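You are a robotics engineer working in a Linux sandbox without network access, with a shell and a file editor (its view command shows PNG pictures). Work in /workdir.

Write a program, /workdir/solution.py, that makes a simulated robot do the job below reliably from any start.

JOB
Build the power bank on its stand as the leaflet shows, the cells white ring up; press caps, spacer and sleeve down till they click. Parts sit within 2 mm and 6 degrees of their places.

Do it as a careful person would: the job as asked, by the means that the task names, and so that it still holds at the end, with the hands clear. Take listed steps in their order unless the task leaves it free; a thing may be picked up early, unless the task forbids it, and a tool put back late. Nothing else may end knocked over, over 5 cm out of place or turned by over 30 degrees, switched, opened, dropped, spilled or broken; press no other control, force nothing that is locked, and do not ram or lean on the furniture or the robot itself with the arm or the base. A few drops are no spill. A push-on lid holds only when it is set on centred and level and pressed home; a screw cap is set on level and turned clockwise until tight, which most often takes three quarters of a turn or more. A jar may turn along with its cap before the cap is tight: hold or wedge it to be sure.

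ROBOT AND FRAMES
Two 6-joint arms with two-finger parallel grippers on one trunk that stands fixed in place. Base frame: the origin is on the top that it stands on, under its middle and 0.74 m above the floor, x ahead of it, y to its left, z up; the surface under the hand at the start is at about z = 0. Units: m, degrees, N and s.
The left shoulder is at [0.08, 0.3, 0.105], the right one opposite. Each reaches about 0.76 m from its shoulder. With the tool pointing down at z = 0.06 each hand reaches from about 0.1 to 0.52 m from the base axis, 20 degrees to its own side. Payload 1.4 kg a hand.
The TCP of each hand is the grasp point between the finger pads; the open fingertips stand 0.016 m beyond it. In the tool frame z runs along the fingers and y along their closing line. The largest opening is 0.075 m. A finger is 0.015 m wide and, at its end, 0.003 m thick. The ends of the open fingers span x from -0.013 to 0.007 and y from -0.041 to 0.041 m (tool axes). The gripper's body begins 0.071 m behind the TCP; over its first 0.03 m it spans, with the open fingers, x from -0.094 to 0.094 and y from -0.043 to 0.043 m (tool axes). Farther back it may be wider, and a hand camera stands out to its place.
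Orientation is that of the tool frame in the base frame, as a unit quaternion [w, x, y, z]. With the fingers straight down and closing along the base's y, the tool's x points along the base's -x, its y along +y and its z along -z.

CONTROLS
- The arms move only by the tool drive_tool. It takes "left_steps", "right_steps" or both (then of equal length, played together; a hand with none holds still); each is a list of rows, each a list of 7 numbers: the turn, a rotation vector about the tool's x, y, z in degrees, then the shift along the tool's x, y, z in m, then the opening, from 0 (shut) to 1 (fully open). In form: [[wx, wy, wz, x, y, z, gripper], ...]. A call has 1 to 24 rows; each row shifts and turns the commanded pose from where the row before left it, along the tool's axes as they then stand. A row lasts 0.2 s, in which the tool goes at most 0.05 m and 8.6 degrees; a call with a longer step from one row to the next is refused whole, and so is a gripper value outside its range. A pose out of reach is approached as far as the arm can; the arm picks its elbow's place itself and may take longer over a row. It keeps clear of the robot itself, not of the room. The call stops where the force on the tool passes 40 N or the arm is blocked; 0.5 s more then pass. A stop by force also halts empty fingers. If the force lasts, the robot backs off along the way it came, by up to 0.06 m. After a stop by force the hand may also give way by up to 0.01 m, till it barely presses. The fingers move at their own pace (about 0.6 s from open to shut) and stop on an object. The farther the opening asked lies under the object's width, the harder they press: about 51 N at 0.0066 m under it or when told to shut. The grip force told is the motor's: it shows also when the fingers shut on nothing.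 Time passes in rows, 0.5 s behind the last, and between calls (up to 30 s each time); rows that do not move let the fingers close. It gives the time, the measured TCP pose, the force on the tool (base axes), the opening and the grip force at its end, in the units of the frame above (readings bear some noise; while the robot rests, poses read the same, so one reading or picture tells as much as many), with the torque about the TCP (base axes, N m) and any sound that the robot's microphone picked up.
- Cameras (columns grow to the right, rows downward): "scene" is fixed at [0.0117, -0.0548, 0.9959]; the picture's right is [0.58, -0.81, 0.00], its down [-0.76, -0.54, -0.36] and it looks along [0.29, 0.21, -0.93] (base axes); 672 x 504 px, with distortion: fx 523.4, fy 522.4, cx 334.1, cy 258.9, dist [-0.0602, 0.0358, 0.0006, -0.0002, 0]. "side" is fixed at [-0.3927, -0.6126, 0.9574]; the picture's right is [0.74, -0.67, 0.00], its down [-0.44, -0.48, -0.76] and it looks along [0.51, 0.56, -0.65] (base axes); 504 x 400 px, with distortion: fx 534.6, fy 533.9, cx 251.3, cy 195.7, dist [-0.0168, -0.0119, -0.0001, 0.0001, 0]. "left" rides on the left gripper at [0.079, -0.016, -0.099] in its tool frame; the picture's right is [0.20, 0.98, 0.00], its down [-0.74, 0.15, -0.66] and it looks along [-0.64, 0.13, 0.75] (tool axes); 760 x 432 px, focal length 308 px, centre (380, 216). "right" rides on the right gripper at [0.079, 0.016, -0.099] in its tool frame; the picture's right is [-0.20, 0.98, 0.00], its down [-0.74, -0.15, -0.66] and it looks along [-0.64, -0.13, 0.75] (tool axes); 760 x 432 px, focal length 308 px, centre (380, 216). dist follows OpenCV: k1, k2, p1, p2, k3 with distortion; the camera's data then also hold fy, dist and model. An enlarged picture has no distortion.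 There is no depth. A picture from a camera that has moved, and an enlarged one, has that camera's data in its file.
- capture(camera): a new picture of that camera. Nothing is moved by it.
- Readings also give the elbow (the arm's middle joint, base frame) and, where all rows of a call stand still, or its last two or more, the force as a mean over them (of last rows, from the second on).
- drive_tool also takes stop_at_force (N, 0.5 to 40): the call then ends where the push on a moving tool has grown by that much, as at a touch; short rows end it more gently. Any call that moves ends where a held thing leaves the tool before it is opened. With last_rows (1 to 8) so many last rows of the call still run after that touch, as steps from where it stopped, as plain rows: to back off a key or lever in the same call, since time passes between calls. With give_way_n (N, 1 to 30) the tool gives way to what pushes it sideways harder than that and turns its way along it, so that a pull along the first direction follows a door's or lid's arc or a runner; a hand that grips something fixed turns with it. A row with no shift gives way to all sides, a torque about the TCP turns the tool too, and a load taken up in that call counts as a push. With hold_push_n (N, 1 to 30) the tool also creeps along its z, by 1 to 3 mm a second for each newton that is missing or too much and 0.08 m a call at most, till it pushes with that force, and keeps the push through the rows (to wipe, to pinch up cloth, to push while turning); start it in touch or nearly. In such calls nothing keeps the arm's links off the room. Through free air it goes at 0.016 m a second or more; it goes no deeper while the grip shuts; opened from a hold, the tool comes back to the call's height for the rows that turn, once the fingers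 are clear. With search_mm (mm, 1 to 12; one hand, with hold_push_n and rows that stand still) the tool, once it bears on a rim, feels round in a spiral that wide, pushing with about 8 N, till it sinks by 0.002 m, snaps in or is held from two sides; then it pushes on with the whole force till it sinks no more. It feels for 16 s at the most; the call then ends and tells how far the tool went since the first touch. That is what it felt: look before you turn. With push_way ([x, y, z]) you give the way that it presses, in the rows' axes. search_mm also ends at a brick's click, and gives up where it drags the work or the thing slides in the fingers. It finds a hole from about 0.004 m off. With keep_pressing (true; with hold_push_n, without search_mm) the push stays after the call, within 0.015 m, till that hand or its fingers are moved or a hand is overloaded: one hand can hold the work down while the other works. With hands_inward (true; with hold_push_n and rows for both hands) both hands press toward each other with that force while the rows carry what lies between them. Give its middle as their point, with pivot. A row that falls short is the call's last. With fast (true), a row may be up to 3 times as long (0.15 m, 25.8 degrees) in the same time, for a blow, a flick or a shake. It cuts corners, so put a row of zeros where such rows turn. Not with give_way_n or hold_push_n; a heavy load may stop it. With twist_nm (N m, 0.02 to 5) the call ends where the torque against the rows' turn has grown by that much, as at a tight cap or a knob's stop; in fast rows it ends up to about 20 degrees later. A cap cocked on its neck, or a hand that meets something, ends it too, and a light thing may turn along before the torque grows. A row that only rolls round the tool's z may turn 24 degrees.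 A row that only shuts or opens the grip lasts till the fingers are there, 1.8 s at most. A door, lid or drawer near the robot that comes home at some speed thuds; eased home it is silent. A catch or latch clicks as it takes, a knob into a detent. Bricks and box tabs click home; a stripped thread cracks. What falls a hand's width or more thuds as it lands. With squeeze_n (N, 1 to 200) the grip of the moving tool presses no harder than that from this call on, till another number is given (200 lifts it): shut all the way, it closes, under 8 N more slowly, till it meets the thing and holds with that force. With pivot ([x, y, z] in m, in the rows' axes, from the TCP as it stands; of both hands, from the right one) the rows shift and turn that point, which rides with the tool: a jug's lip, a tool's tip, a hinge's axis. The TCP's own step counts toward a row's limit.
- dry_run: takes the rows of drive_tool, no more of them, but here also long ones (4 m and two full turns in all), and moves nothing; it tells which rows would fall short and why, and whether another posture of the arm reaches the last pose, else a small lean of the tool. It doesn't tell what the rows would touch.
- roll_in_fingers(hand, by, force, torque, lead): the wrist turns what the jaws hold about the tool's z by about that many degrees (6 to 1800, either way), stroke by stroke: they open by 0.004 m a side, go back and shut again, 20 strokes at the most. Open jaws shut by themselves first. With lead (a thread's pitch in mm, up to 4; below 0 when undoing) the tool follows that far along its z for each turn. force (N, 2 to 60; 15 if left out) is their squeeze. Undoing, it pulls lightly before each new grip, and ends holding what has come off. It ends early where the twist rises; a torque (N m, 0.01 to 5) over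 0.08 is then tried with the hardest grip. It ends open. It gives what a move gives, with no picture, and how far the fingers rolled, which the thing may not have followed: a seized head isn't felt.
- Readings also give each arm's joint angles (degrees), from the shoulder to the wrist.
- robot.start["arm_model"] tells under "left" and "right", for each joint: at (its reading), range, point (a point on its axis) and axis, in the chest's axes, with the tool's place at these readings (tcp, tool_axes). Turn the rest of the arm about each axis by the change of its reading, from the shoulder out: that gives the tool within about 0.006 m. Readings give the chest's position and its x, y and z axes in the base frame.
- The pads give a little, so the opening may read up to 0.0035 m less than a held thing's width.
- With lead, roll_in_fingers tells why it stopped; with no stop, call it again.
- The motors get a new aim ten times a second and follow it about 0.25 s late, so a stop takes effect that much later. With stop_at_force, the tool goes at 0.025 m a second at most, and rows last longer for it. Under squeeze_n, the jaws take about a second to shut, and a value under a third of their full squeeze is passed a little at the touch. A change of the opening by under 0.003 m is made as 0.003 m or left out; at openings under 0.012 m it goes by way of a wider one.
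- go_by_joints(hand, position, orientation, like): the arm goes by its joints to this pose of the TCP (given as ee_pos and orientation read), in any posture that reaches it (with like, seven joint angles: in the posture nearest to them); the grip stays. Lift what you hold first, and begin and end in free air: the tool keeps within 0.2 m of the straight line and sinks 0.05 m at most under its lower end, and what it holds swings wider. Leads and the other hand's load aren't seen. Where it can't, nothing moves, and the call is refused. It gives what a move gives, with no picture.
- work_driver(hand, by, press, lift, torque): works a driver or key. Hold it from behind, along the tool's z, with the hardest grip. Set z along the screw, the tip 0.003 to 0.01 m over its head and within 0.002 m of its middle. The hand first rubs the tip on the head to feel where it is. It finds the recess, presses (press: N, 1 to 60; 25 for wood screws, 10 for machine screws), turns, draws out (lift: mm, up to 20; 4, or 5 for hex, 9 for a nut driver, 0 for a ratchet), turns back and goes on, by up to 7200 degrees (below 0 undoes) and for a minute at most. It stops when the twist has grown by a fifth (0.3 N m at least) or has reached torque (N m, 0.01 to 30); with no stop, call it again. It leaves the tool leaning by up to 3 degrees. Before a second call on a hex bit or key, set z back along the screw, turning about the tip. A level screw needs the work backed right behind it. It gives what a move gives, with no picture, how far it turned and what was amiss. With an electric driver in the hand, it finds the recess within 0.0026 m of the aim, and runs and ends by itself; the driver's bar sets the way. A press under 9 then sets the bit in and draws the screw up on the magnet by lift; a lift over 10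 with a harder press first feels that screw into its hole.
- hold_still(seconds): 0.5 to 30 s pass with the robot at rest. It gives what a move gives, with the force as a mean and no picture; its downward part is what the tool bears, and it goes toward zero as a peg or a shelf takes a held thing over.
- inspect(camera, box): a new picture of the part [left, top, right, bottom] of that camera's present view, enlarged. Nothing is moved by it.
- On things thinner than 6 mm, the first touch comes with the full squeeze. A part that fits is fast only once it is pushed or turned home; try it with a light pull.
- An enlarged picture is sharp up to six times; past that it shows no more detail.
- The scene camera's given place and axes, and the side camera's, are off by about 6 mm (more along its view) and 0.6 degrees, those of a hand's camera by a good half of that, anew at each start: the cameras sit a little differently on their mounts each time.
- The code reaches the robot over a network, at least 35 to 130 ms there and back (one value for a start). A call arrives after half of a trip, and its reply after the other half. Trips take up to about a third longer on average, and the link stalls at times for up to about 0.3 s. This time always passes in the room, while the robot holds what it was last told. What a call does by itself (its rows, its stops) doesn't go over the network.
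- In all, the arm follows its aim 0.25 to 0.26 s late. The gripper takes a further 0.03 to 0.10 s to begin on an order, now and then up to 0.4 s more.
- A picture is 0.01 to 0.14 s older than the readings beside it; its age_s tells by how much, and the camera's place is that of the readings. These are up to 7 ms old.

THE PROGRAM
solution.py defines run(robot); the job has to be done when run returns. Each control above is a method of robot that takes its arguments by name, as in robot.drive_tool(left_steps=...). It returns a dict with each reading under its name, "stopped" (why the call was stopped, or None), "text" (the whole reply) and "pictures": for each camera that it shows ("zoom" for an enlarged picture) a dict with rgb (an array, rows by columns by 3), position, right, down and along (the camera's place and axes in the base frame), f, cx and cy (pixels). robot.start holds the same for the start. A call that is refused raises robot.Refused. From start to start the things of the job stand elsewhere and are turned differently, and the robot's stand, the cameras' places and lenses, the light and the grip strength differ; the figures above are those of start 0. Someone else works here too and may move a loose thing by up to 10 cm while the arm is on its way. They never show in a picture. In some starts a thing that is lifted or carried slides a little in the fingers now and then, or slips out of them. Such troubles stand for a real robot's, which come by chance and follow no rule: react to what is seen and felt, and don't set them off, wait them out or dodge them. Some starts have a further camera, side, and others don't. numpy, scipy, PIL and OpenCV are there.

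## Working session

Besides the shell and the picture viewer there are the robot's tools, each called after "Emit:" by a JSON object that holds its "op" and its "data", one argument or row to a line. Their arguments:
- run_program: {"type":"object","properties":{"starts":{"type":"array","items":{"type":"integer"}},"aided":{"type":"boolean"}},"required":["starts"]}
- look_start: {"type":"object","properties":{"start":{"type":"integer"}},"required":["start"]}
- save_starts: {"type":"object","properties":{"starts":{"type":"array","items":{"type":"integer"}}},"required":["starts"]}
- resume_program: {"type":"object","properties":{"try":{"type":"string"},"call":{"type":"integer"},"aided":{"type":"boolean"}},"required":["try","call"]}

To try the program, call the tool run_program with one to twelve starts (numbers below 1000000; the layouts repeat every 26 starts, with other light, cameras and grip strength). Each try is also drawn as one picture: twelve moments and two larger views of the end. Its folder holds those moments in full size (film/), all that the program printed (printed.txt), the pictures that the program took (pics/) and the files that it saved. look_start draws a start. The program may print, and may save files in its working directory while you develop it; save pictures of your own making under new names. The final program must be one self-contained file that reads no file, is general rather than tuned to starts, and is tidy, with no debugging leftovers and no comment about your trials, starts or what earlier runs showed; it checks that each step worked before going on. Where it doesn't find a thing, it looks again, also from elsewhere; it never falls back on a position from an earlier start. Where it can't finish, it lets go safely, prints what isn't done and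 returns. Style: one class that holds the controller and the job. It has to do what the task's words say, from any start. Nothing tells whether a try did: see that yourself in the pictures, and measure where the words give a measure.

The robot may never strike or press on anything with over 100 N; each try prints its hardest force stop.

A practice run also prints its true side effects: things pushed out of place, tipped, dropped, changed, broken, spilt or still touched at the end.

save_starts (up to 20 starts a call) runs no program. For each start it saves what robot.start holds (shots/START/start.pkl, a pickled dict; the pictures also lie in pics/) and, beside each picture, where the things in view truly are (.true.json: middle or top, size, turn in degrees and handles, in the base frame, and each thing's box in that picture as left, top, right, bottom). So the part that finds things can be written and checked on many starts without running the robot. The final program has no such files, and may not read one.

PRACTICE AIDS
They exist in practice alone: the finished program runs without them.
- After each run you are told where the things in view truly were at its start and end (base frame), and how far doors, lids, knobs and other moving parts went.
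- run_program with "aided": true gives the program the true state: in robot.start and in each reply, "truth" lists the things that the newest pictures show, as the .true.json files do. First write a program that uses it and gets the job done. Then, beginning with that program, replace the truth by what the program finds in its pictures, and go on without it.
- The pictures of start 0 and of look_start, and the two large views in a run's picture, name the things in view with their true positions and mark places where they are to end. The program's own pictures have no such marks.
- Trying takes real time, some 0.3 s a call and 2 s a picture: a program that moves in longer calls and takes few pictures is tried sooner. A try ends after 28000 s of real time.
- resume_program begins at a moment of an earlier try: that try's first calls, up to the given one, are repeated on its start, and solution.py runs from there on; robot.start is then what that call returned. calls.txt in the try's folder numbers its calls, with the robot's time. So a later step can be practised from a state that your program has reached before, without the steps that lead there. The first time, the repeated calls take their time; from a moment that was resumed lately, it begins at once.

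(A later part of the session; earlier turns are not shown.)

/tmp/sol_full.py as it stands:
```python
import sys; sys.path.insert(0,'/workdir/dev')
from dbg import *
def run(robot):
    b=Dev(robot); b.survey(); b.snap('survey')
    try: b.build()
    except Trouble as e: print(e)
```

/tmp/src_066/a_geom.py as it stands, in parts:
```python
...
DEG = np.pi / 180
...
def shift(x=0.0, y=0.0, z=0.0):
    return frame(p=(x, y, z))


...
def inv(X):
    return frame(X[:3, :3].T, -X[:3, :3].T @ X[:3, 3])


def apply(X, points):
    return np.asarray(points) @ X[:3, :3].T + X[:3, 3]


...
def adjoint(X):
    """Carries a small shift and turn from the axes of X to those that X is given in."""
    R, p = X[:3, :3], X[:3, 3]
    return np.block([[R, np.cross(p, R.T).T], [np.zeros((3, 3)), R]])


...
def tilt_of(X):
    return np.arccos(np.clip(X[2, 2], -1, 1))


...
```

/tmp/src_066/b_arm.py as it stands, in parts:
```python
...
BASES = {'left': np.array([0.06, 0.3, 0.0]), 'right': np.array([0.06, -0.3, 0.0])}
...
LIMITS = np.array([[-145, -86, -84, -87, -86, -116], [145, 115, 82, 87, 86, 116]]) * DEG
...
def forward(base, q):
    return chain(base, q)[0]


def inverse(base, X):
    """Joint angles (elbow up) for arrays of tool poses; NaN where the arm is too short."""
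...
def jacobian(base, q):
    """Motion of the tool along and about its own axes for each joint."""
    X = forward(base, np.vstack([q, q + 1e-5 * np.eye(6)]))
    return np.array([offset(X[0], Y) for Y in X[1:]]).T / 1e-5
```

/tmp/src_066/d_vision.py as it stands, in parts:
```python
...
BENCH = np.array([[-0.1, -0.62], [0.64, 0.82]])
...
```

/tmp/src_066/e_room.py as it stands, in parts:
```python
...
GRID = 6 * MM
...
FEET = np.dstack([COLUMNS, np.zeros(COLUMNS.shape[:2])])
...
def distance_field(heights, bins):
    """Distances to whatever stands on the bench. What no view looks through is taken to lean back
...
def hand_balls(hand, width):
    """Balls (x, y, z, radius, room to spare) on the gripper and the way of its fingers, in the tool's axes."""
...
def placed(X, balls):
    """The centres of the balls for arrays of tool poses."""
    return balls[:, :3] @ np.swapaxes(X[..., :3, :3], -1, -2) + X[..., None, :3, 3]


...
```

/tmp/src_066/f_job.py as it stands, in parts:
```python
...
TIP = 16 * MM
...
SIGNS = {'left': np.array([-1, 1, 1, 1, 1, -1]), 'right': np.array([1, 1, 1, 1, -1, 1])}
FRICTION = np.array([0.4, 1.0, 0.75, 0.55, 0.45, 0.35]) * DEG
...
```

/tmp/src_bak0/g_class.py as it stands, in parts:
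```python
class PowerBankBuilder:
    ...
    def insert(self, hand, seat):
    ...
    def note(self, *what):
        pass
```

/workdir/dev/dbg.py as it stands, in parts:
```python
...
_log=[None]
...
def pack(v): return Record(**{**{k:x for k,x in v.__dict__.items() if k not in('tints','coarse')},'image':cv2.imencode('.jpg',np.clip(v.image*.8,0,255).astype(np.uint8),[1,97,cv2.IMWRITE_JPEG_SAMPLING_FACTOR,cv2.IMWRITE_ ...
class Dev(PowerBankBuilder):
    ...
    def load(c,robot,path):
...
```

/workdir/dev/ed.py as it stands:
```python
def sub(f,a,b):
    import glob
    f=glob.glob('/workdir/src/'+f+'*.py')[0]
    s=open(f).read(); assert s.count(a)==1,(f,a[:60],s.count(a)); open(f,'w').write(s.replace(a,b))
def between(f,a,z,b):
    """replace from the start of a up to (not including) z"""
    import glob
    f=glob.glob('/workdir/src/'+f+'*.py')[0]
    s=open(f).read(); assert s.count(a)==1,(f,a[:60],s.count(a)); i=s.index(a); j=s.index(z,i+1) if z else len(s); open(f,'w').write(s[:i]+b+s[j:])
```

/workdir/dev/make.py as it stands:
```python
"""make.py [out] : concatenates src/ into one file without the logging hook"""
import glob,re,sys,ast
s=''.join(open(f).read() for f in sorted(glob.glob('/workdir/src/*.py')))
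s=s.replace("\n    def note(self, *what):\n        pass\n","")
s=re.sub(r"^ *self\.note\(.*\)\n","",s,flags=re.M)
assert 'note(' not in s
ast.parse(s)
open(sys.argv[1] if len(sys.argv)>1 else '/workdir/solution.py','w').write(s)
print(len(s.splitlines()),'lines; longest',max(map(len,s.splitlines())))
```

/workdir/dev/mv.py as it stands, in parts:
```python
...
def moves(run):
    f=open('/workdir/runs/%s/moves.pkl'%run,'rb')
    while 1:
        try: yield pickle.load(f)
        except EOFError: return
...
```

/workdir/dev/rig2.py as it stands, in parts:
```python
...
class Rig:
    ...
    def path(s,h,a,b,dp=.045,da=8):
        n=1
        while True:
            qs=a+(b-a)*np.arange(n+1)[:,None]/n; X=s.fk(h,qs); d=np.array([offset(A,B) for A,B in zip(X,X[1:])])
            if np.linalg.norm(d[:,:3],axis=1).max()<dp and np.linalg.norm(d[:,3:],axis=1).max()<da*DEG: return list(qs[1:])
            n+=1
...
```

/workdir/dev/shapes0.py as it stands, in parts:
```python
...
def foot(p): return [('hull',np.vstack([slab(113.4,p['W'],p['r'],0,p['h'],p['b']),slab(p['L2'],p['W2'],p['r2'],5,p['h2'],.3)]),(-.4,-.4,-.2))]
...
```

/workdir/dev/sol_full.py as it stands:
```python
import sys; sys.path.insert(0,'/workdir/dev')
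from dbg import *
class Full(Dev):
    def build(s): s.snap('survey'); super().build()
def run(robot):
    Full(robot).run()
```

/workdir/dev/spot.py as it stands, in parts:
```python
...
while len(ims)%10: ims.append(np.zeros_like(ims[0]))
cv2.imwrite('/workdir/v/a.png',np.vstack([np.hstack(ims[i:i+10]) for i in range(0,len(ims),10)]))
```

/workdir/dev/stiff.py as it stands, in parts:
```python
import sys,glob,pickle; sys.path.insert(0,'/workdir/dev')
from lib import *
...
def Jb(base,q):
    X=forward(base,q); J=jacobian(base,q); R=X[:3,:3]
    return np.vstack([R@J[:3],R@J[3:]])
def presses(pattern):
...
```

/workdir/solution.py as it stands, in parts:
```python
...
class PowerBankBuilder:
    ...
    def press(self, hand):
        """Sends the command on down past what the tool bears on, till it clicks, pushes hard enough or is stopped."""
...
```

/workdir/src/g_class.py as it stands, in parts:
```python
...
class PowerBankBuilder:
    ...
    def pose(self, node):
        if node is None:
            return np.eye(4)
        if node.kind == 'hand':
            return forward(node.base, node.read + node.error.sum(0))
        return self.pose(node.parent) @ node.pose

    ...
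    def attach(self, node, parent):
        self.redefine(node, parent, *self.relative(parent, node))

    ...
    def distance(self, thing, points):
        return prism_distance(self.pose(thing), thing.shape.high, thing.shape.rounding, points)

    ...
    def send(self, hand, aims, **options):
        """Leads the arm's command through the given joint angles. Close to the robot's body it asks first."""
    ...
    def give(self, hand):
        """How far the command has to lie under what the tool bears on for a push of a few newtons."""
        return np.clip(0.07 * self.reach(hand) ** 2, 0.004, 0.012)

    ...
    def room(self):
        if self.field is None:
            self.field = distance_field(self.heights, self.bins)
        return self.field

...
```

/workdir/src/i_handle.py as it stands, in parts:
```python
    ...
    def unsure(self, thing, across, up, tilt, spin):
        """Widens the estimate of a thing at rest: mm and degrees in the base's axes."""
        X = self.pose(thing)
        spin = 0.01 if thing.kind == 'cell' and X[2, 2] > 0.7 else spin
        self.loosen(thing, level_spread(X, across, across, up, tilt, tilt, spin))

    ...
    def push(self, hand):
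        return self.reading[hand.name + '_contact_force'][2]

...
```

```bash
cd /workdir; export OMP_NUM_THREADS=1; sed -n 312,362p src/g_class.py; sed -n 1,75p src/h_plan.py; cat > /tmp/t.py <<'E'
import sys; sys.path.insert(0,'/workdir/dev')
from dbg import *
import dbg; dbg._log[0]=open('/dev/null','w')
for run in ('068_start178','062_start204','060_start152'):
    try: s=Dev.load(None,f'/workdir/runs/{run}/state_survey.pkl')
    except Exception as e: print(run,e); continue
    i,j=np.rint((np.array([.289,-.055])-BENCH[0])/GRID).astype(int)
    print(run); print(np.round(s.heights[i-7:i+8,j-9:j+10]*100).clip(0,9).astype(int)[::-1,::-1].__str__().replace(' ',''))
    h=s.hands[1]
    q=(np.array([45.0,36.7,87.0,68.4,57.5,73.5])-[0,0,90,0,90,0])*SIGNS['right']*DEG
    X=forward(h.base,q); print('TCP',X[:3,3].round(3),'tilt',round(180-tilt_of(X)/DEG))
    for dz in (0,-.025):
        c=placed(shift(z=dz)@X,hand_balls(h,.03)); r=hand_balls(h,.03)[:,3]
        d=np.linalg.norm(c-[.289,-.055,.016],axis=1)-r; k=d.argmin(); print(dz,'nearest ball',hand_balls(h,.03)[k]*1e3,c[k].round(3),d[k].round(3))
E
python3 /tmp/t.py
```

```text
        for view, thing in unseen:
            self.observe(view, thing, 0.7)

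    def carve(self, view):
        """Notes as free whatever the view looks through on its way to the table or a known thing."""
        eye = self.pose(view.camera)
        coarse = coarsened(view)
        ground = cleaned(coloured(coarse, 'table', 'card'), 3)
        for thing in self.found():
            if view.camera is self.scene or thing.part.thin:
                ground |= silhouette(coarse, inv(eye) @ self.pose(thing), thing.shape, 0.006)
        ground = cv2.morphologyEx(ground, cv2.MORPH_CLOSE, np.ones((7, 7), np.uint8))
        self.heights = np.minimum(self.heights, free_heights(coarse, eye, ground > 0))
        if view.camera is self.scene:
            self.cards |= lookup(coarse, coloured(coarse, 'card'), apply(inv(eye), FEET))
            self.bins |= lookup(coarse, coloured(coarse, 'bin'), apply(inv(eye), FEET))
        for thing in self.found():
            under = self.distance(thing, FEET + EZ * apply(self.pose(thing), thing.shape.middle)[2]) < 0.012
            self.heights[under], self.bins[under] = 0, False
        self.field = None

    def chart(self, views):
        """Adds the views whose places are well known to the map of the room."""
        for view in views:
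            if self.doubt(view.camera, self.stand) < 0.008:
                self.carve(view)
        self.cards, self.bins = solid(self.cards), solid(self.bins)

    def all_views(self):
        return [self.kept(self.photograph(hand.camera)) for hand in self.hands] + [self.overview()]

    def views_from(self, left, right, roll):
        """What all cameras see with the folded arms swung outward and their wrists rolled by so many degrees."""
        for hand, outward in zip(self.hands, (left, right)):
            self.park(hand, outward, roll)
        return self.all_views()

    def all_found(self):
        return all(thing.pose is not None for thing in self.things if thing.kind != 'holder')

    def survey(self):
        """Folds the arms and finds the parts and the free room; swings them outward only once that is known."""
        views = []
        for hand in self.hands:
            outward = hand.read[0] * np.sign(hand.base[1])
            self.anchor(hand)
            self.move(hand, [self.stance(hand, outward, 0, 0.32, 10), self.stance(hand, outward)])
            self.study_fingers(hand)
        for stations in SURVEYS:
            for inward, roll in np.multiply(stations, DEG):
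                for hand in self.hands:
    # ------------------------------------------------------------ choosing grips

    def joint_costs(self, hand, X, rise):
        """How near to its limits the arm comes as it lowers the tool to the poses X from so much higher."""
        q = np.array([inverse(hand.base, shift(z=z) @ X) for z in {0, rise}]) - hand.error.sum(0)
        room, elbow = slack(q).min(0), np.nan_to_num(q[..., 2]).min(0)
        costs = 50 * (room < 2.5 * DEG) + excess(9 * DEG - room, 4 * DEG) + excess(-35 * DEG - elbow, 10 * DEG)
        costs += excess(-np.sign(hand.base[1]) * np.nan_to_num(q[0, ..., 0]) - 92 * DEG, 7 * DEG)
        for Y in (Y for name, Y in self.failures if name == hand.name):
            costs += 6 * np.exp(-np.sum(((X - Y) / [0.3, 0.3, 0.3, 0.03]) ** 2, (-1, -2)))
        return costs

    def strain(self, X, rise):
        """For each hand, how awkward it is to work at the poses X."""
        lowest = (X[..., 2, :3] @ HAND_CORNERS.T).min(-1) + X[..., 2, 3]
        shared = (np.arccos(np.clip(-X[..., 2, 2], -1, 1)) / (22 * DEG)) ** 2 + excess(0.012 - lowest, 0.002)
        radii = [np.linalg.norm(X[..., :2, 3] - hand.base[:2], axis=-1) for hand in self.hands]
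        return np.array([shared + self.joint_costs(hand, X, rise) + excess(0.17 - r, 0.04) + excess(r - 0.33, 0.12)
                         for hand, r in zip(self.hands, radii)])

    def crowding(self, X, rise, costs, near, widths, margin=0.0):
        """The costs of the tool poses X, raised for the lack of room round the hand when it is so wide open."""
        limit = min(150, costs.min() + 50)
        for hand, cost in zip(self.hands, costs):
            usable = cost < limit
            for width in np.unique(np.broadcast_to(widths, cost.shape)[usable]):
                these = usable & (widths == width)
                q = np.stack([inverse(hand.base, shift(z=z) @ X[these]) for z in {0, rise}]) - hand.error.sum(0)
                room = self.clearance(hand, q, near, width).min(0) - margin
                cost[these] += excess(0.004 - room, 0.004) + excess(-room, 0.002)
            cost[~usable] += 300
        return costs

    def free_seats(self, part):
        """The seats that a kind of part has still to fill, each both ways round."""
        filled = [t.seat[0, 3] for t in self.built(part.kind)]
        return np.array([seat @ flip for seat in part.seats if seat[0, 3] not in filled for flip in FLIPS])

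    def seat_costs(self, thing):
        """The free seats, and their costs by hand and grip. A row fills toward the camera."""
        part, seats = thing.part, self.free_seats(thing.part)
        filled = np.array([t.seat[0, 3] for t in self.built(part.kind)])
        X = self.pose(self.stand) @ seats[:, None] @ part.grips[part.fitting]
        costs = np.full((2, len(seats), len(part.grips)), np.inf)
        costs[..., part.fitting] = self.crowding(X, part.lead, self.strain(X, part.lead + 0.012),
                                                 self.built() + [thing], part.widths[part.fitting])
        for k, seat in enumerate(seats):
            ahead = -seat[0, 0] * (filled - seat[0, 3]) > 0
            behind = -seat[0, 0] * (seats[::2, 0, 3] - seat[0, 3]) < 0
            costs[:, k] += (3 * ahead.any() + behind.sum()) * (part.kind == 'cell')
        return seats, costs

    def table_room(self, thing, places, floor=0.0):
        """How much bare table the thing has round it at each of the poses."""
        outline = placed(places, load_balls(np.eye(4), thing.shape))
        outline[..., 2] = floor + 0.005
        bare = distance_transform_edt(~self.cards) * GRID
        room = np.minimum(room_distance(self.room(), outline), room_distance(bare[..., None], outline))
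        room = np.minimum(room, mount_distance(outline) - 0.025)
        for other in self.others(thing):
            margin = 0.01 * (other.shape.high[2] > 0.05 or other is self.stand and not floor)
            room = np.minimum(room, self.distance(other, outline) - margin)
        return room.min(1)

    def free_spots(self, thing, rests):
        """Poses for the thing on the bare table, the place of each, and a cost for tightness and detour."""
        points = FEET[::5, ::5].reshape(-1, 3)
        points = points[(points[:, 0] > 0.1) & (points[:, 0] < 0.44) & (np.abs(points[:, 1] - 0.12) < 0.45)]
        places = np.array([shift(*point) @ rest for point in points for rest in rests])
        room = self.table_room(thing, places)
        poses = [(k, places[k] @ T) for k in np.flatnonzero(room > 0.012) for T in symmetries(thing.kind, places[k])]
        if not poses:
            raise Trouble(f'there is no room to set the {thing.kind} down')
        owners = np.array([k for k, _ in poses], int)
        detour = sum(np.linalg.norm(places[:, :2, 3] - self.pose(end)[:2, 3], axis=1) for end in (thing, self.stand))
068_start178
[[0000000000000000000]
[0000000000000000000]
[0000000000000000000]
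[0000000000000000000]
[0000000000000000000]
[0000000002200000000]
[0000000000000000000]
[0000000000000000000]
[0000000000000000000]
[0000000000000000000]
[0000000000000000000]
[0000000000000000000]
[0000000000000000000]
[0000000000000000000]
[0000000000000000000]]
TCP [0.228 0.045 0.046] tilt 34
0 nearest ball [-80. -29. -50.  14.   4.] [ 0.294 -0.029  0.044] 0.024
-0.025 nearest ball [-80. -29. -50.  14.   4.] [ 0.294 -0.029  0.019] 0.013
062_start204 [Errno 2] No such file or directory: '/workdir/runs/062_start204/state_survey.pkl'
060_start152
[[0000000000000000000]
[0000000000000000000]
[0000000000000000000]
[0000000000000000000]
[0000000000000000000]
[0000002222000000000]
[0000000033000000000]
[0000000000000000000]
[0000000000000000000]
[0000000000000000000]
[0000000000000000000]
[0000000000000000000]
[0000000000000000000]
[0000000000000000000]
[0000000000000000000]]
TCP [0.228 0.045 0.046] tilt 34
0 nearest ball [-80. -29. -50.  14.   4.] [ 0.294 -0.029  0.044] 0.024
-0.025 nearest ball [-80. -29. -50.  14.   4.] [ 0.294 -0.029  0.019] 0.013
```

```bash
cd /workdir; export OMP_NUM_THREADS=1; sed -n 362,395p src/g_class.py; grep -n "ribs\|chart(\|carve(" src/*.py | cut -c1-160; cat > /tmp/t.py <<'E'
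import sys; sys.path.insert(0,'/workdir/dev')
from dbg import *
import dbg; dbg._log[0]=open('/dev/null','w')
ims=[]; seen=set()
for f in sorted(glob.glob('/workdir/runs/0[56]*/state_survey.pkl'),reverse=True):
    lay=int(f.split('start')[1].split('/')[0])%26
    if lay in seen: continue
    try: s=Dev.load(None,f)
    except Exception as e: continue
    seen.add(lay)
    far=np.min([s.distance(r,FEET) for r in s.ribs],0)>.08
    im=np.dstack([np.clip(s.heights*1500,0,255)]*3).astype(np.uint8)
    im[s.cards&~far]=(0,160,0); im[s.cards&far]=(0,0,255)
    im=np.ascontiguousarray(im[::-1,::-1]); cv2.putText(im,str(lay),(2,14),0,.5,(0,160,255),2); ims.append((lay,im))
ims=[i for _,i in sorted(ims,key=lambda x:x[0])]
while len(ims)%5: ims.append(0*ims[0])
cv2.imwrite('/workdir/v/a.png',np.vstack([np.hstack(ims[i:i+5]) for i in range(0,len(ims),5)])); print(len(seen),ims[0].shape)
E
python3 /tmp/t.py
```

```text
                for hand in self.hands:
                    self.move(hand, [self.stance(hand, -inward, roll)])
                views += self.all_views()
            self.search(views)
            if self.all_found():
                break
        if self.stand.pose is None:
            raise Trouble('the stand is not in sight')
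        self.chart(views)
        for lookout in LOOKOUTS[:4]:
            if not self.all_found():
                self.search(views := self.views_from(*lookout))
                self.chart(views)

    # ------------------------------------------------------------ things that have fallen or were moved

    def miss(self, thing):
        """Notes that a thing is no longer where it was."""
        thing.last = apply(self.pose(thing), thing.shape.middle)
        self.note('LOST', thing, thing.last)
        thing.pose, thing.seat, thing.strayed = None, None, True

    def gone(self, view, thing):
        """Whether bare ground shows in the view where the thing should be."""
        shown = silhouette(coarsened(view), self.relative(view.camera, thing)[0], thing.shape, 0)
        bare = coloured(coarsened(view), 'table', 'card')[shown]
        return len(bare) > 50 and bare.mean() > (0.7 if thing.part.thin and thing.part.seats else 0.35)

    def sights(self, views, thing):
        """Each view with its camera's pose and its votes for the missing thing. Known things of a like colour
        don't count for it, nor do the bright rims, contacts and labels of the others for a pale thing."""
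        alike = next((kinds for kinds in LOOKALIKES if thing.kind in kinds), [thing.kind])
        others = [(self.pose(other), other) for other in self.found() if other is not thing]
        known = [(apply(X, other.shape.corners), True) for X, other in others if other.kind in alike]
src/g_class.py:17:        self.stand, self.ribs = self.things[0], []
src/g_class.py:122:        return [other for other in self.found() + self.ribs if other is not thing]
src/g_class.py:125:        """The height of the broad surface under the thing: the table, the card with the ribs or the stand's base."""
src/g_class.py:309:                        self.ribs.append(self.new_node('rib', thing, inv(thing.part.waits), STILL, shape=RIB))
src/g_class.py:310:                        self.attach(self.ribs[-1], None)
src/g_class.py:315:    def carve(self, view):
src/g_class.py:333:    def chart(self, views):
src/g_class.py:337:                self.carve(view)
src/g_class.py:370:        self.chart(views)
src/g_class.py:374:                self.chart(views)
src/g_class.py:750:        for thing in self.found() + self.ribs:
26 (124, 240, 3)
```

View /workdir/v/a.png

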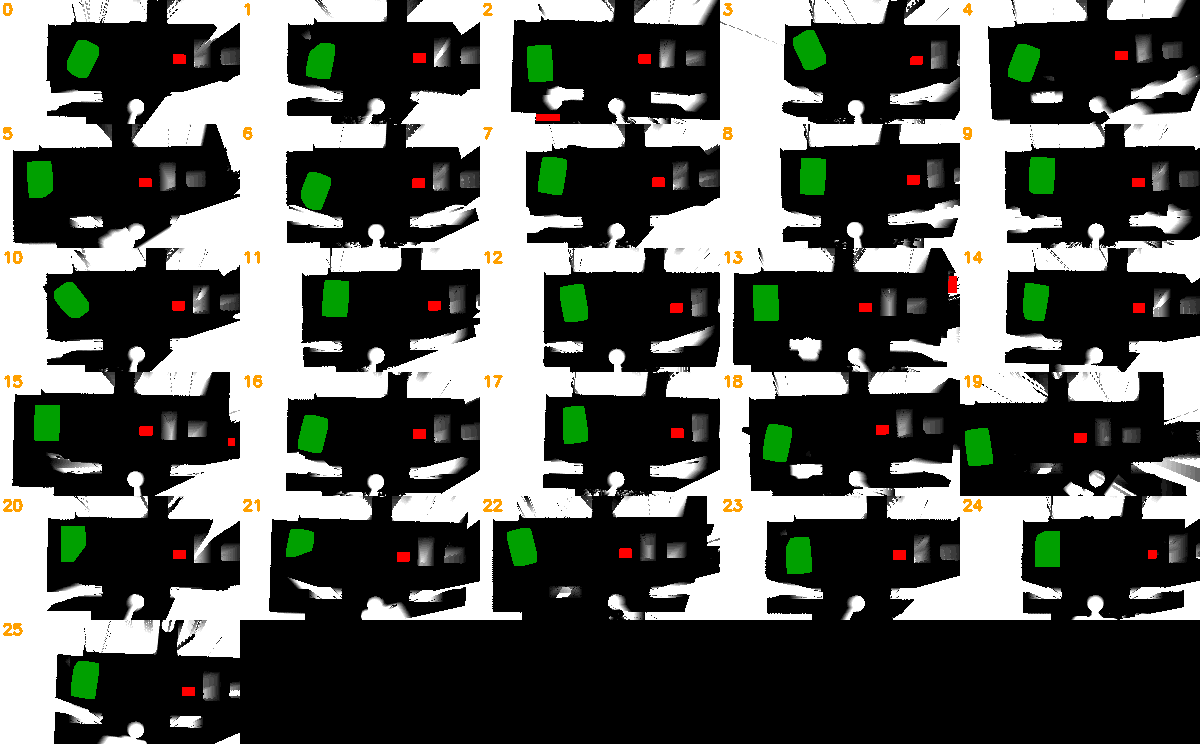

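```bash
cd /workdir; export OMP_NUM_THREADS=1; cat > /tmp/s3.py <<'E'
import sys; sys.path.insert(0,'/workdir/dev')
from stiff import *
D=[];T=[];W=[];Q=[]
for run,P in presses('/workdir/runs/06[0578]_*/moves.pkl'):
    P=[m for m in P if not m['stop']][1:-1]
    if len(P)<4: continue
    b=BASES[P[1]['hand']]
    t=np.array([-Jb(b,m['r1']).T@np.r_[m['F'],m['T']] for m in P]); d=np.array([m['aims'][-1]-m['r1'] for m in P])
    D.append(d[-1]-d[0]); T.append(t[-1]-t[0]); W.append(np.r_[P[-1]['F'],P[-1]['T']]-np.r_[P[0]['F'],P[0]['T']]); Q.append((b,P[-1]['r1'],P[1]['who'][1]))
D=np.array(D);T=np.array(T);W=np.array(W); print(len(D))
for j in range(6):
    k=(D[:,j]@T[:,j])/(D[:,j]@D[:,j]); print(j,'K %.1f'%k,'res %.3f of %.3f'%((T[:,j]-k*D[:,j]).std(),np.sqrt((T[:,j]**2).mean())),'d %.2f'%(np.sqrt((D[:,j]**2).mean())/DEG))
tap=np.array([q[2]=='tap' for q in Q])
R=np.array([forward(b,q)[:3,:3] for b,q,_ in Q])
Ft=np.einsum('nji,nj->ni',R,W[:,:3]); Tt=np.einsum('nji,nj->ni',R,W[:,3:])
print('taps: F in tool axes / |Fz|: mean',(Ft[tap]/W[tap,2:3]).mean(0).round(2),'std',(Ft[tap]/W[tap,2:3]).std(0).round(2))
print('taps: T/Fz mm',(1e3*Tt[tap]/W[tap,2:3]).mean(0).round(1),(1e3*Tt[tap]/W[tap,2:3]).std(0).round(1))
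s=np.hypot(W[:,0],W[:,1])/W[:,2]; print('slant pct',np.percentile(s[tap],[10,50,90,99]).round(2),np.percentile(s[~tap],[10,50,90,99]).round(2))
E
python3 /tmp/s3.py
```

```text
156
0 K 80.1 res 0.338 of 0.542 d 0.30
1 K 70.3 res 0.823 of 3.263 d 2.57
2 K 78.4 res 0.511 of 2.603 d 1.86
3 K 10.8 res 0.281 of 0.663 d 3.16
4 K 9.1 res 0.148 of 0.232 d 1.12
5 K 11.0 res 0.079 of 0.093 d 0.25
taps: F in tool axes / |Fz|: mean [-0.1  -0.04 -1.02] std [0.17 0.28 0.14]
taps: T/Fz mm [-1.9  2.8 -0.1] [22.1 13.   6.4]
slant pct [0.12 0.3  0.6  0.91] [0.06 0.17 0.43 0.93]
```

```bash
cd /workdir; export OMP_NUM_THREADS=1; grep -n "^FRICTION\|^SCATTER\|^OFFSETS\|^TOUCH\|^BACK\|^SHOULDER_ONLY\|^TIP" src/*.py; cat > dev/slant.py <<'E'
import sys; sys.path.insert(0,'/workdir/dev')
from stiff import *
K=np.array([80,80,80,10,10,10.])
def true_force(b,m,m0,err):
    q=m['r1']+err; X=forward(b,q)@shift(z=TIP); J=(adjoint(shift(z=-TIP))@jacobian(b,q))[:3]; J=X[:3,:3]@J
    tau=K*(m['aims'][-1]-m['r1']-m0['sag']); w=1/(K*FRICTION)
    return np.linalg.lstsq(J.T*w[:,None],tau*w,rcond=None)[0],X
if __name__=='__main__':
    rows=[]
    for run,P in presses('/workdir/runs/'+sys.argv[1]+'_*/moves.pkl'):
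        P=[m for m in P if not m['stop']][:-1]
        if len(P)<3 or P[1]['who'][1]!='tap': continue
        b=BASES[P[1]['hand']]
        try: st=pickle.load(open(f'/workdir/runs/{run}/state_topcap1.pkl','rb'))
        except Exception: continue
        h=[x for x in st['hands'] if x.name==P[1]['hand']][0]; S=st['stand'].pose
        F,X=true_force(b,P[-1],P[0],h.error[0])
        if X[2,3]<.08: continue
        f=S[:3,:3].T@F; p=apply(inv(S),X[:3,3]); foot=p[:2]+f[:2]/-f[2]*(p[2]-.014)*(-f[2]/(-f[2]+3))
        margin=.0147-np.hypot(max(abs(foot[0])-.0393,0),foot[1])
        rows.append((margin*1e3,run,-f[2],f[0],f[1],P[-1]['F'][2],np.round((P[-1]['r1']-P[0]['r1'])/DEG,1)))
    rows.sort(key=lambda r:r[0]); a=np.array([r[2:6] for r in rows]); print(len(rows),'margin mm pct',np.percentile([r[0] for r in rows],[0,5,25,50,75]).round(0))
    print('Fz pct',np.percentile(a[:,0],[5,50,95]).round(1),'rms along/across',np.sqrt((a[:,1:3]**2).mean(0)).round(2))
    for r in rows[:8]: print('%.0f %s Fz %.1f along %.1f across %.1f read %.1f'%r[:6],r[6])
E
python3 dev/slant.py '06[578]'
```

```text
src/f_job.py:7:TIP = 16 * MM
src/f_job.py:114:FRICTION = np.array([0.4, 1.0, 0.75, 0.55, 0.45, 0.35]) * DEG
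src/f_job.py:115:SCATTER = np.array([0.1, 0.2, 0.27, 0.15, 0.08, 0.13]) * DEG
src/f_job.py:116:BACK = np.array([1.3, 1.5, 1.8, 1.5, 1.3, 1.5]) * DEG
src/f_job.py:117:OFFSETS = np.array([1.6, 0.8, 1.0, 3, 2, 3.5]) * DEG
src/f_job.py:121:SHOULDER_ONLY = np.eye(6)[1]
89 margin mm pct [-32. -20.  -1.   2.   5.]
Fz pct [12.4 17.5 22.6] rms along/across [4.16 2.52]
-32 068_start167 Fz 21.0 along -11.2 across -3.1 read 19.8 [ 0.2 -3.   6.4 -8.  -1.2 -0.4]
-30 068_start161 Fz 14.5 along 8.9 across -2.9 read 16.2 [-0.7 -0.8  1.7 -1.6  1.3 -0.2]
-28 065_start134 Fz 17.4 along -9.2 across 0.4 read 15.3 [-0.1 -1.4  2.1 -2.1  0.   0.1]
-21 065_start128 Fz 17.2 along 8.3 across -3.9 read 20.4 [-0.8 -4.2  8.5 -8.   1.9 -0.1]
-20 068_start197 Fz 19.9 along 8.2 across -4.5 read 22.8 [-1.  -2.7  4.3 -4.3  2.   0. ]
-20 067_start223 Fz 16.1 along 7.1 across -3.2 read 17.4 [-0.6 -1.5  2.3 -2.4  1.   0. ]
-16 068_start158 Fz 19.0 along -7.2 across -3.2 read 21.9 [ 0.8 -1.7  2.3 -2.2 -1.3  0.4]
-16 068_start171 Fz 15.4 along 5.8 across -3.2 read 17.8 [-0.5 -2.4  3.7 -4.   0.8  0. ]
```

```bash
cd /workdir; export OMP_NUM_THREADS=1; cp -r src /tmp/src_069; python3 - <<'E'
import sys; sys.path.insert(0,'/workdir/dev')
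from ed import sub
sub('i','''        """Sends the command on down past what the tool bears on, till it clicks, pushes hard enough or is stopped."""
        X = forward(hand.base, hand.aim)
        self.unsure(self.stand, 1, 0, 0, 0.5)
        try:
            for depth in np.arange(1, 19) * self.give(hand):
                self.send(hand, [inverse(hand.base, shift(z=-depth) @ X)] * 2)
                self.note('press', depth, self.push(hand) / 1000, self.pose(hand)[2, 3])
''','''        """Bears down ever harder, till it clicks, pushes hard enough or is stopped. Each joint is sent ahead by
        what it yields to a plumb push, since the soft wrist would otherwise make the push slant and tip the pack."""
        start = hand.aim
        touch = inverse(hand.base, shift(z=-self.give(hand)) @ forward(hand.base, start))
        at_tips = adjoint(shift(z=-TIP)) @ jacobian(hand.base, hand.read + hand.error.sum(0))
        yielding = -self.pose(hand)[2, :3] @ at_tips[:3] / STIFFNESS
        self.unsure(self.stand, 1, 0, 0, 0.5)
        try:
            for force in np.arange(0, 45, 2.5):
                self.send(hand, [np.clip(touch + force * yielding, *LIMITS)] * 2)
                self.note('press', force / 1000, self.push(hand) / 1000, self.pose(hand)[2, 3])
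''')
sub('i','''        self.send(hand, [inverse(hand.base, shift(z=-d) @ X) for d in np.linspace(depth, 0, 4)[1:]])
''','''        self.send(hand, np.linspace(hand.aim, start, 4)[1:])
''')
sub('f','''FRICTION = np.array([0.4''','''STIFFNESS = np.array([80, 80, 80, 10, 10, 10])  # N m per radian
FRICTION = np.array([0.4''')
sub('g','''    def room(self):
        if self.field is None:
            self.field = distance_field(self.heights, self.bins)
''','''    def room(self):
        """The distance field. On a card that holds none of the parts there may be things too small for the map."""
        if self.field is None:
            foreign = self.cards & np.all([self.distance(rib, FEET) > 0.08 for rib in self.ribs], 0)
            self.field = distance_field(np.maximum(self.heights, 0.025 * foreign), self.bins)
''')
E
sed -n 108,125p src/f_job.py; python3 dev/make.py; cat dev/mall.py | head -40; sed -n 296,313p src/g_class.py
```

```text
BEFORE, HOOKED, TIPPED = (np.array([hooking(dip, share) @ shift(z=back) @ PINCHES for dip in DIPS])
                          for share, back in ((0, BITE + 14 * MM), (0, 0), (1, 0)))
HOOK_COSTS = np.array([[-6], [-4], [4]]) + (PINCHES[:, 0, 3] / 0.025) ** 2

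SIGNS = {'left': np.array([-1, 1, 1, 1, 1, -1]), 'right': np.array([1, 1, 1, 1, -1, 1])}
STIFFNESS = np.array([80, 80, 80, 10, 10, 10])  # N m per radian
FRICTION = np.array([0.4, 1.0, 0.75, 0.55, 0.45, 0.35]) * DEG
SCATTER = np.array([0.1, 0.2, 0.27, 0.15, 0.08, 0.13]) * DEG
BACK = np.array([1.3, 1.5, 1.8, 1.5, 1.3, 1.5]) * DEG
OFFSETS = np.array([1.6, 0.8, 1.0, 3, 2, 3.5]) * DEG
WANDER = np.diag(np.r_[OFFSETS / 4, np.zeros(6)] ** 2)
DRIFT = np.array([0.15, 0.35, 0.2, 0.2, 0.15, 0.15]) * DEG
PLAY, TOUCH, CAUTION = 0.1 * DEG, 6.5, 4 * MM
SHOULDER_ONLY = np.eye(6)[1]
STILL, SLIP = np.zeros((6, 6)), spread(4, 0.1, 4, 0.5, 7, 0.3)
SHOVE = spread(6, 6, 0.1, 0.1, 0.1, 3)
SURVEYS = (((0, 0), (45, 0)), ((20, 0), (60, 90)), ((35, 90), (0, 90), (0, -90)))
2738 lines; longest 120
from mock import *
import collections
seen={}
for p in sorted(glob.glob('runs/0[456]*/state_survey.pkl')): seen[int(p.split('start')[1].split('/')[0])%26]=p
for k in sorted(seen)[int(sys.argv[1])::2]:
    b=mock(seen[k]); N=collections.Counter(); note=b.note; C=[]
    def n(w,*a):
        N[w]+=1; note(w,*a)
        if w=='regard' and (a[2]>.04 or a[0]>.001): C.append('R %s %.1f %.0f'%([h.held.kind for h in b.hands if h.held][0],a[0]*1e3,a[2]*1e3))
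        if w=='plan' and a[0].effort>10: C.append('%s %.0f'%(a[0].thing.kind,a[0].effort))
    b.note=n
    try: b.build()
    except Exception as e: print(k,repr(e)[:80])
    print(k,seen[k].split('/')[1],b.robot.n,{w:N[w] for w in('plan','WAYOUT','TROUBLE','meeting') if N[w]},C,flush=True)
            while options[thing.kind] and thing.pose is None:
                best = options[thing.kind].pop()
                eye = self.pose(best.view.camera)
                X = eye @ best.fit.pose
                way = X[:3, 3] - eye[:3, 3]
                rest = flat(*(eye[:3, 3] + way * (best.place[2, 3] - eye[2, 3]) / way[2]),
                            yaw_of(X @ inv(best.place))) @ frame(best.place[:3, :3])
                if not self.taken(rest, thing.shape):
                    self.restart(thing, None, rest, STILL)
                    self.unsure(thing, 40, 2.5 if thing.kind == 'bridge' else 0.4, 0.3, 10)
                    self.absorb(best.view, thing, best.fit)
                    self.note('adopt', best.view, thing, best.fit.pose, best.fit, True)
                    if thing.part.waits[2, 3] > CARD_HEIGHT:
                        self.ribs.append(self.new_node('rib', thing, inv(thing.part.waits), STILL, shape=RIB))
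                        self.attach(self.ribs[-1], None)
                    unseen += [(v, thing) for v in views if v is not best.view and not self.observe(v, thing, 0.85)]
        for view, thing in unseen:
            self.observe(view, thing, 0.7)
```

```bash
cd /workdir; export OMP_NUM_THREADS=1; python3 - <<'E'
import sys; sys.path.insert(0,'/workdir/dev')
from ed import sub
sub('g','''                        self.attach(self.ribs[-1], None)
''','''                        self.attach(self.ribs[-1], None)
                        self.field = None
''')
E
python3 dev/make.py; (timeout 560 python3 dev/mall.py 0 > /tmp/m0.txt 2>&1 & timeout 560 python3 dev/mall.py 1 > /tmp/m1.txt 2>&1; wait); sort -n /tmp/m0.txt /tmp/m1.txt | cut -c1-190
```

```text
2739 lines; longest 120
0 068_start182 304 {'plan': 15} []
cell: the cell does not go in
1 068_start183 336 {'plan': 14} ['R foot cap 0.9 58', 'R plate 0.9 58', 'R spacer 0.9 58']
2 068_start158 386 {'plan': 16} []
3 060_start133 297 {'plan': 14} []
4 065_start134 317 {'plan': 15} []
5 068_start161 319 {'plan': 14, 'WAYOUT': 1} ['dust cap 30']
5 AttributeError("'Fake' object has no attribute 'capture'")
6 059_start136 336 {'plan': 14} []
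7 061_start111 311 {'plan': 15} []
8 059_start138 329 {'plan': 14} []
9 067_start217 339 {'plan': 14} []
10 068_start166 299 {'plan': 14} []
11 068_start193 322 {'plan': 14} ['R foot cap 0.9 58', 'R spacer 0.9 58']
12 061_start116 317 {'plan': 14} []
13 061_start117 333 {'plan': 14} []
14 061_start118 338 {'plan': 15} []
15 068_start197 309 {'plan': 14} ['R foot cap 0.9 58', 'R plate 0.9 58', 'R spacer 0.9 58']
16 065_start120 312 {'plan': 14} []
17 059_start147 314 {'plan': 14} []
18 065_start200 357 {'plan': 15} []
19 065_start71 284 {'plan': 14} []
20 065_start124 342 {'plan': 16} []
21 068_start177 300 {'plan': 15} []
22 068_start178 196 {'plan': 8, 'TROUBLE': 1} []
22 AttributeError("'Fake' object has no attribute 'capture'")
23 065_start127 328 {'plan': 16} []
24 065_start128 340 {'plan': 16} []
25 065_start207 331 {'plan': 15} []
```

```bash
cd /workdir; cp solution.py dev/cand_075.py
cp dev/sol_full.py solution.py
```

```text
(no output)
```

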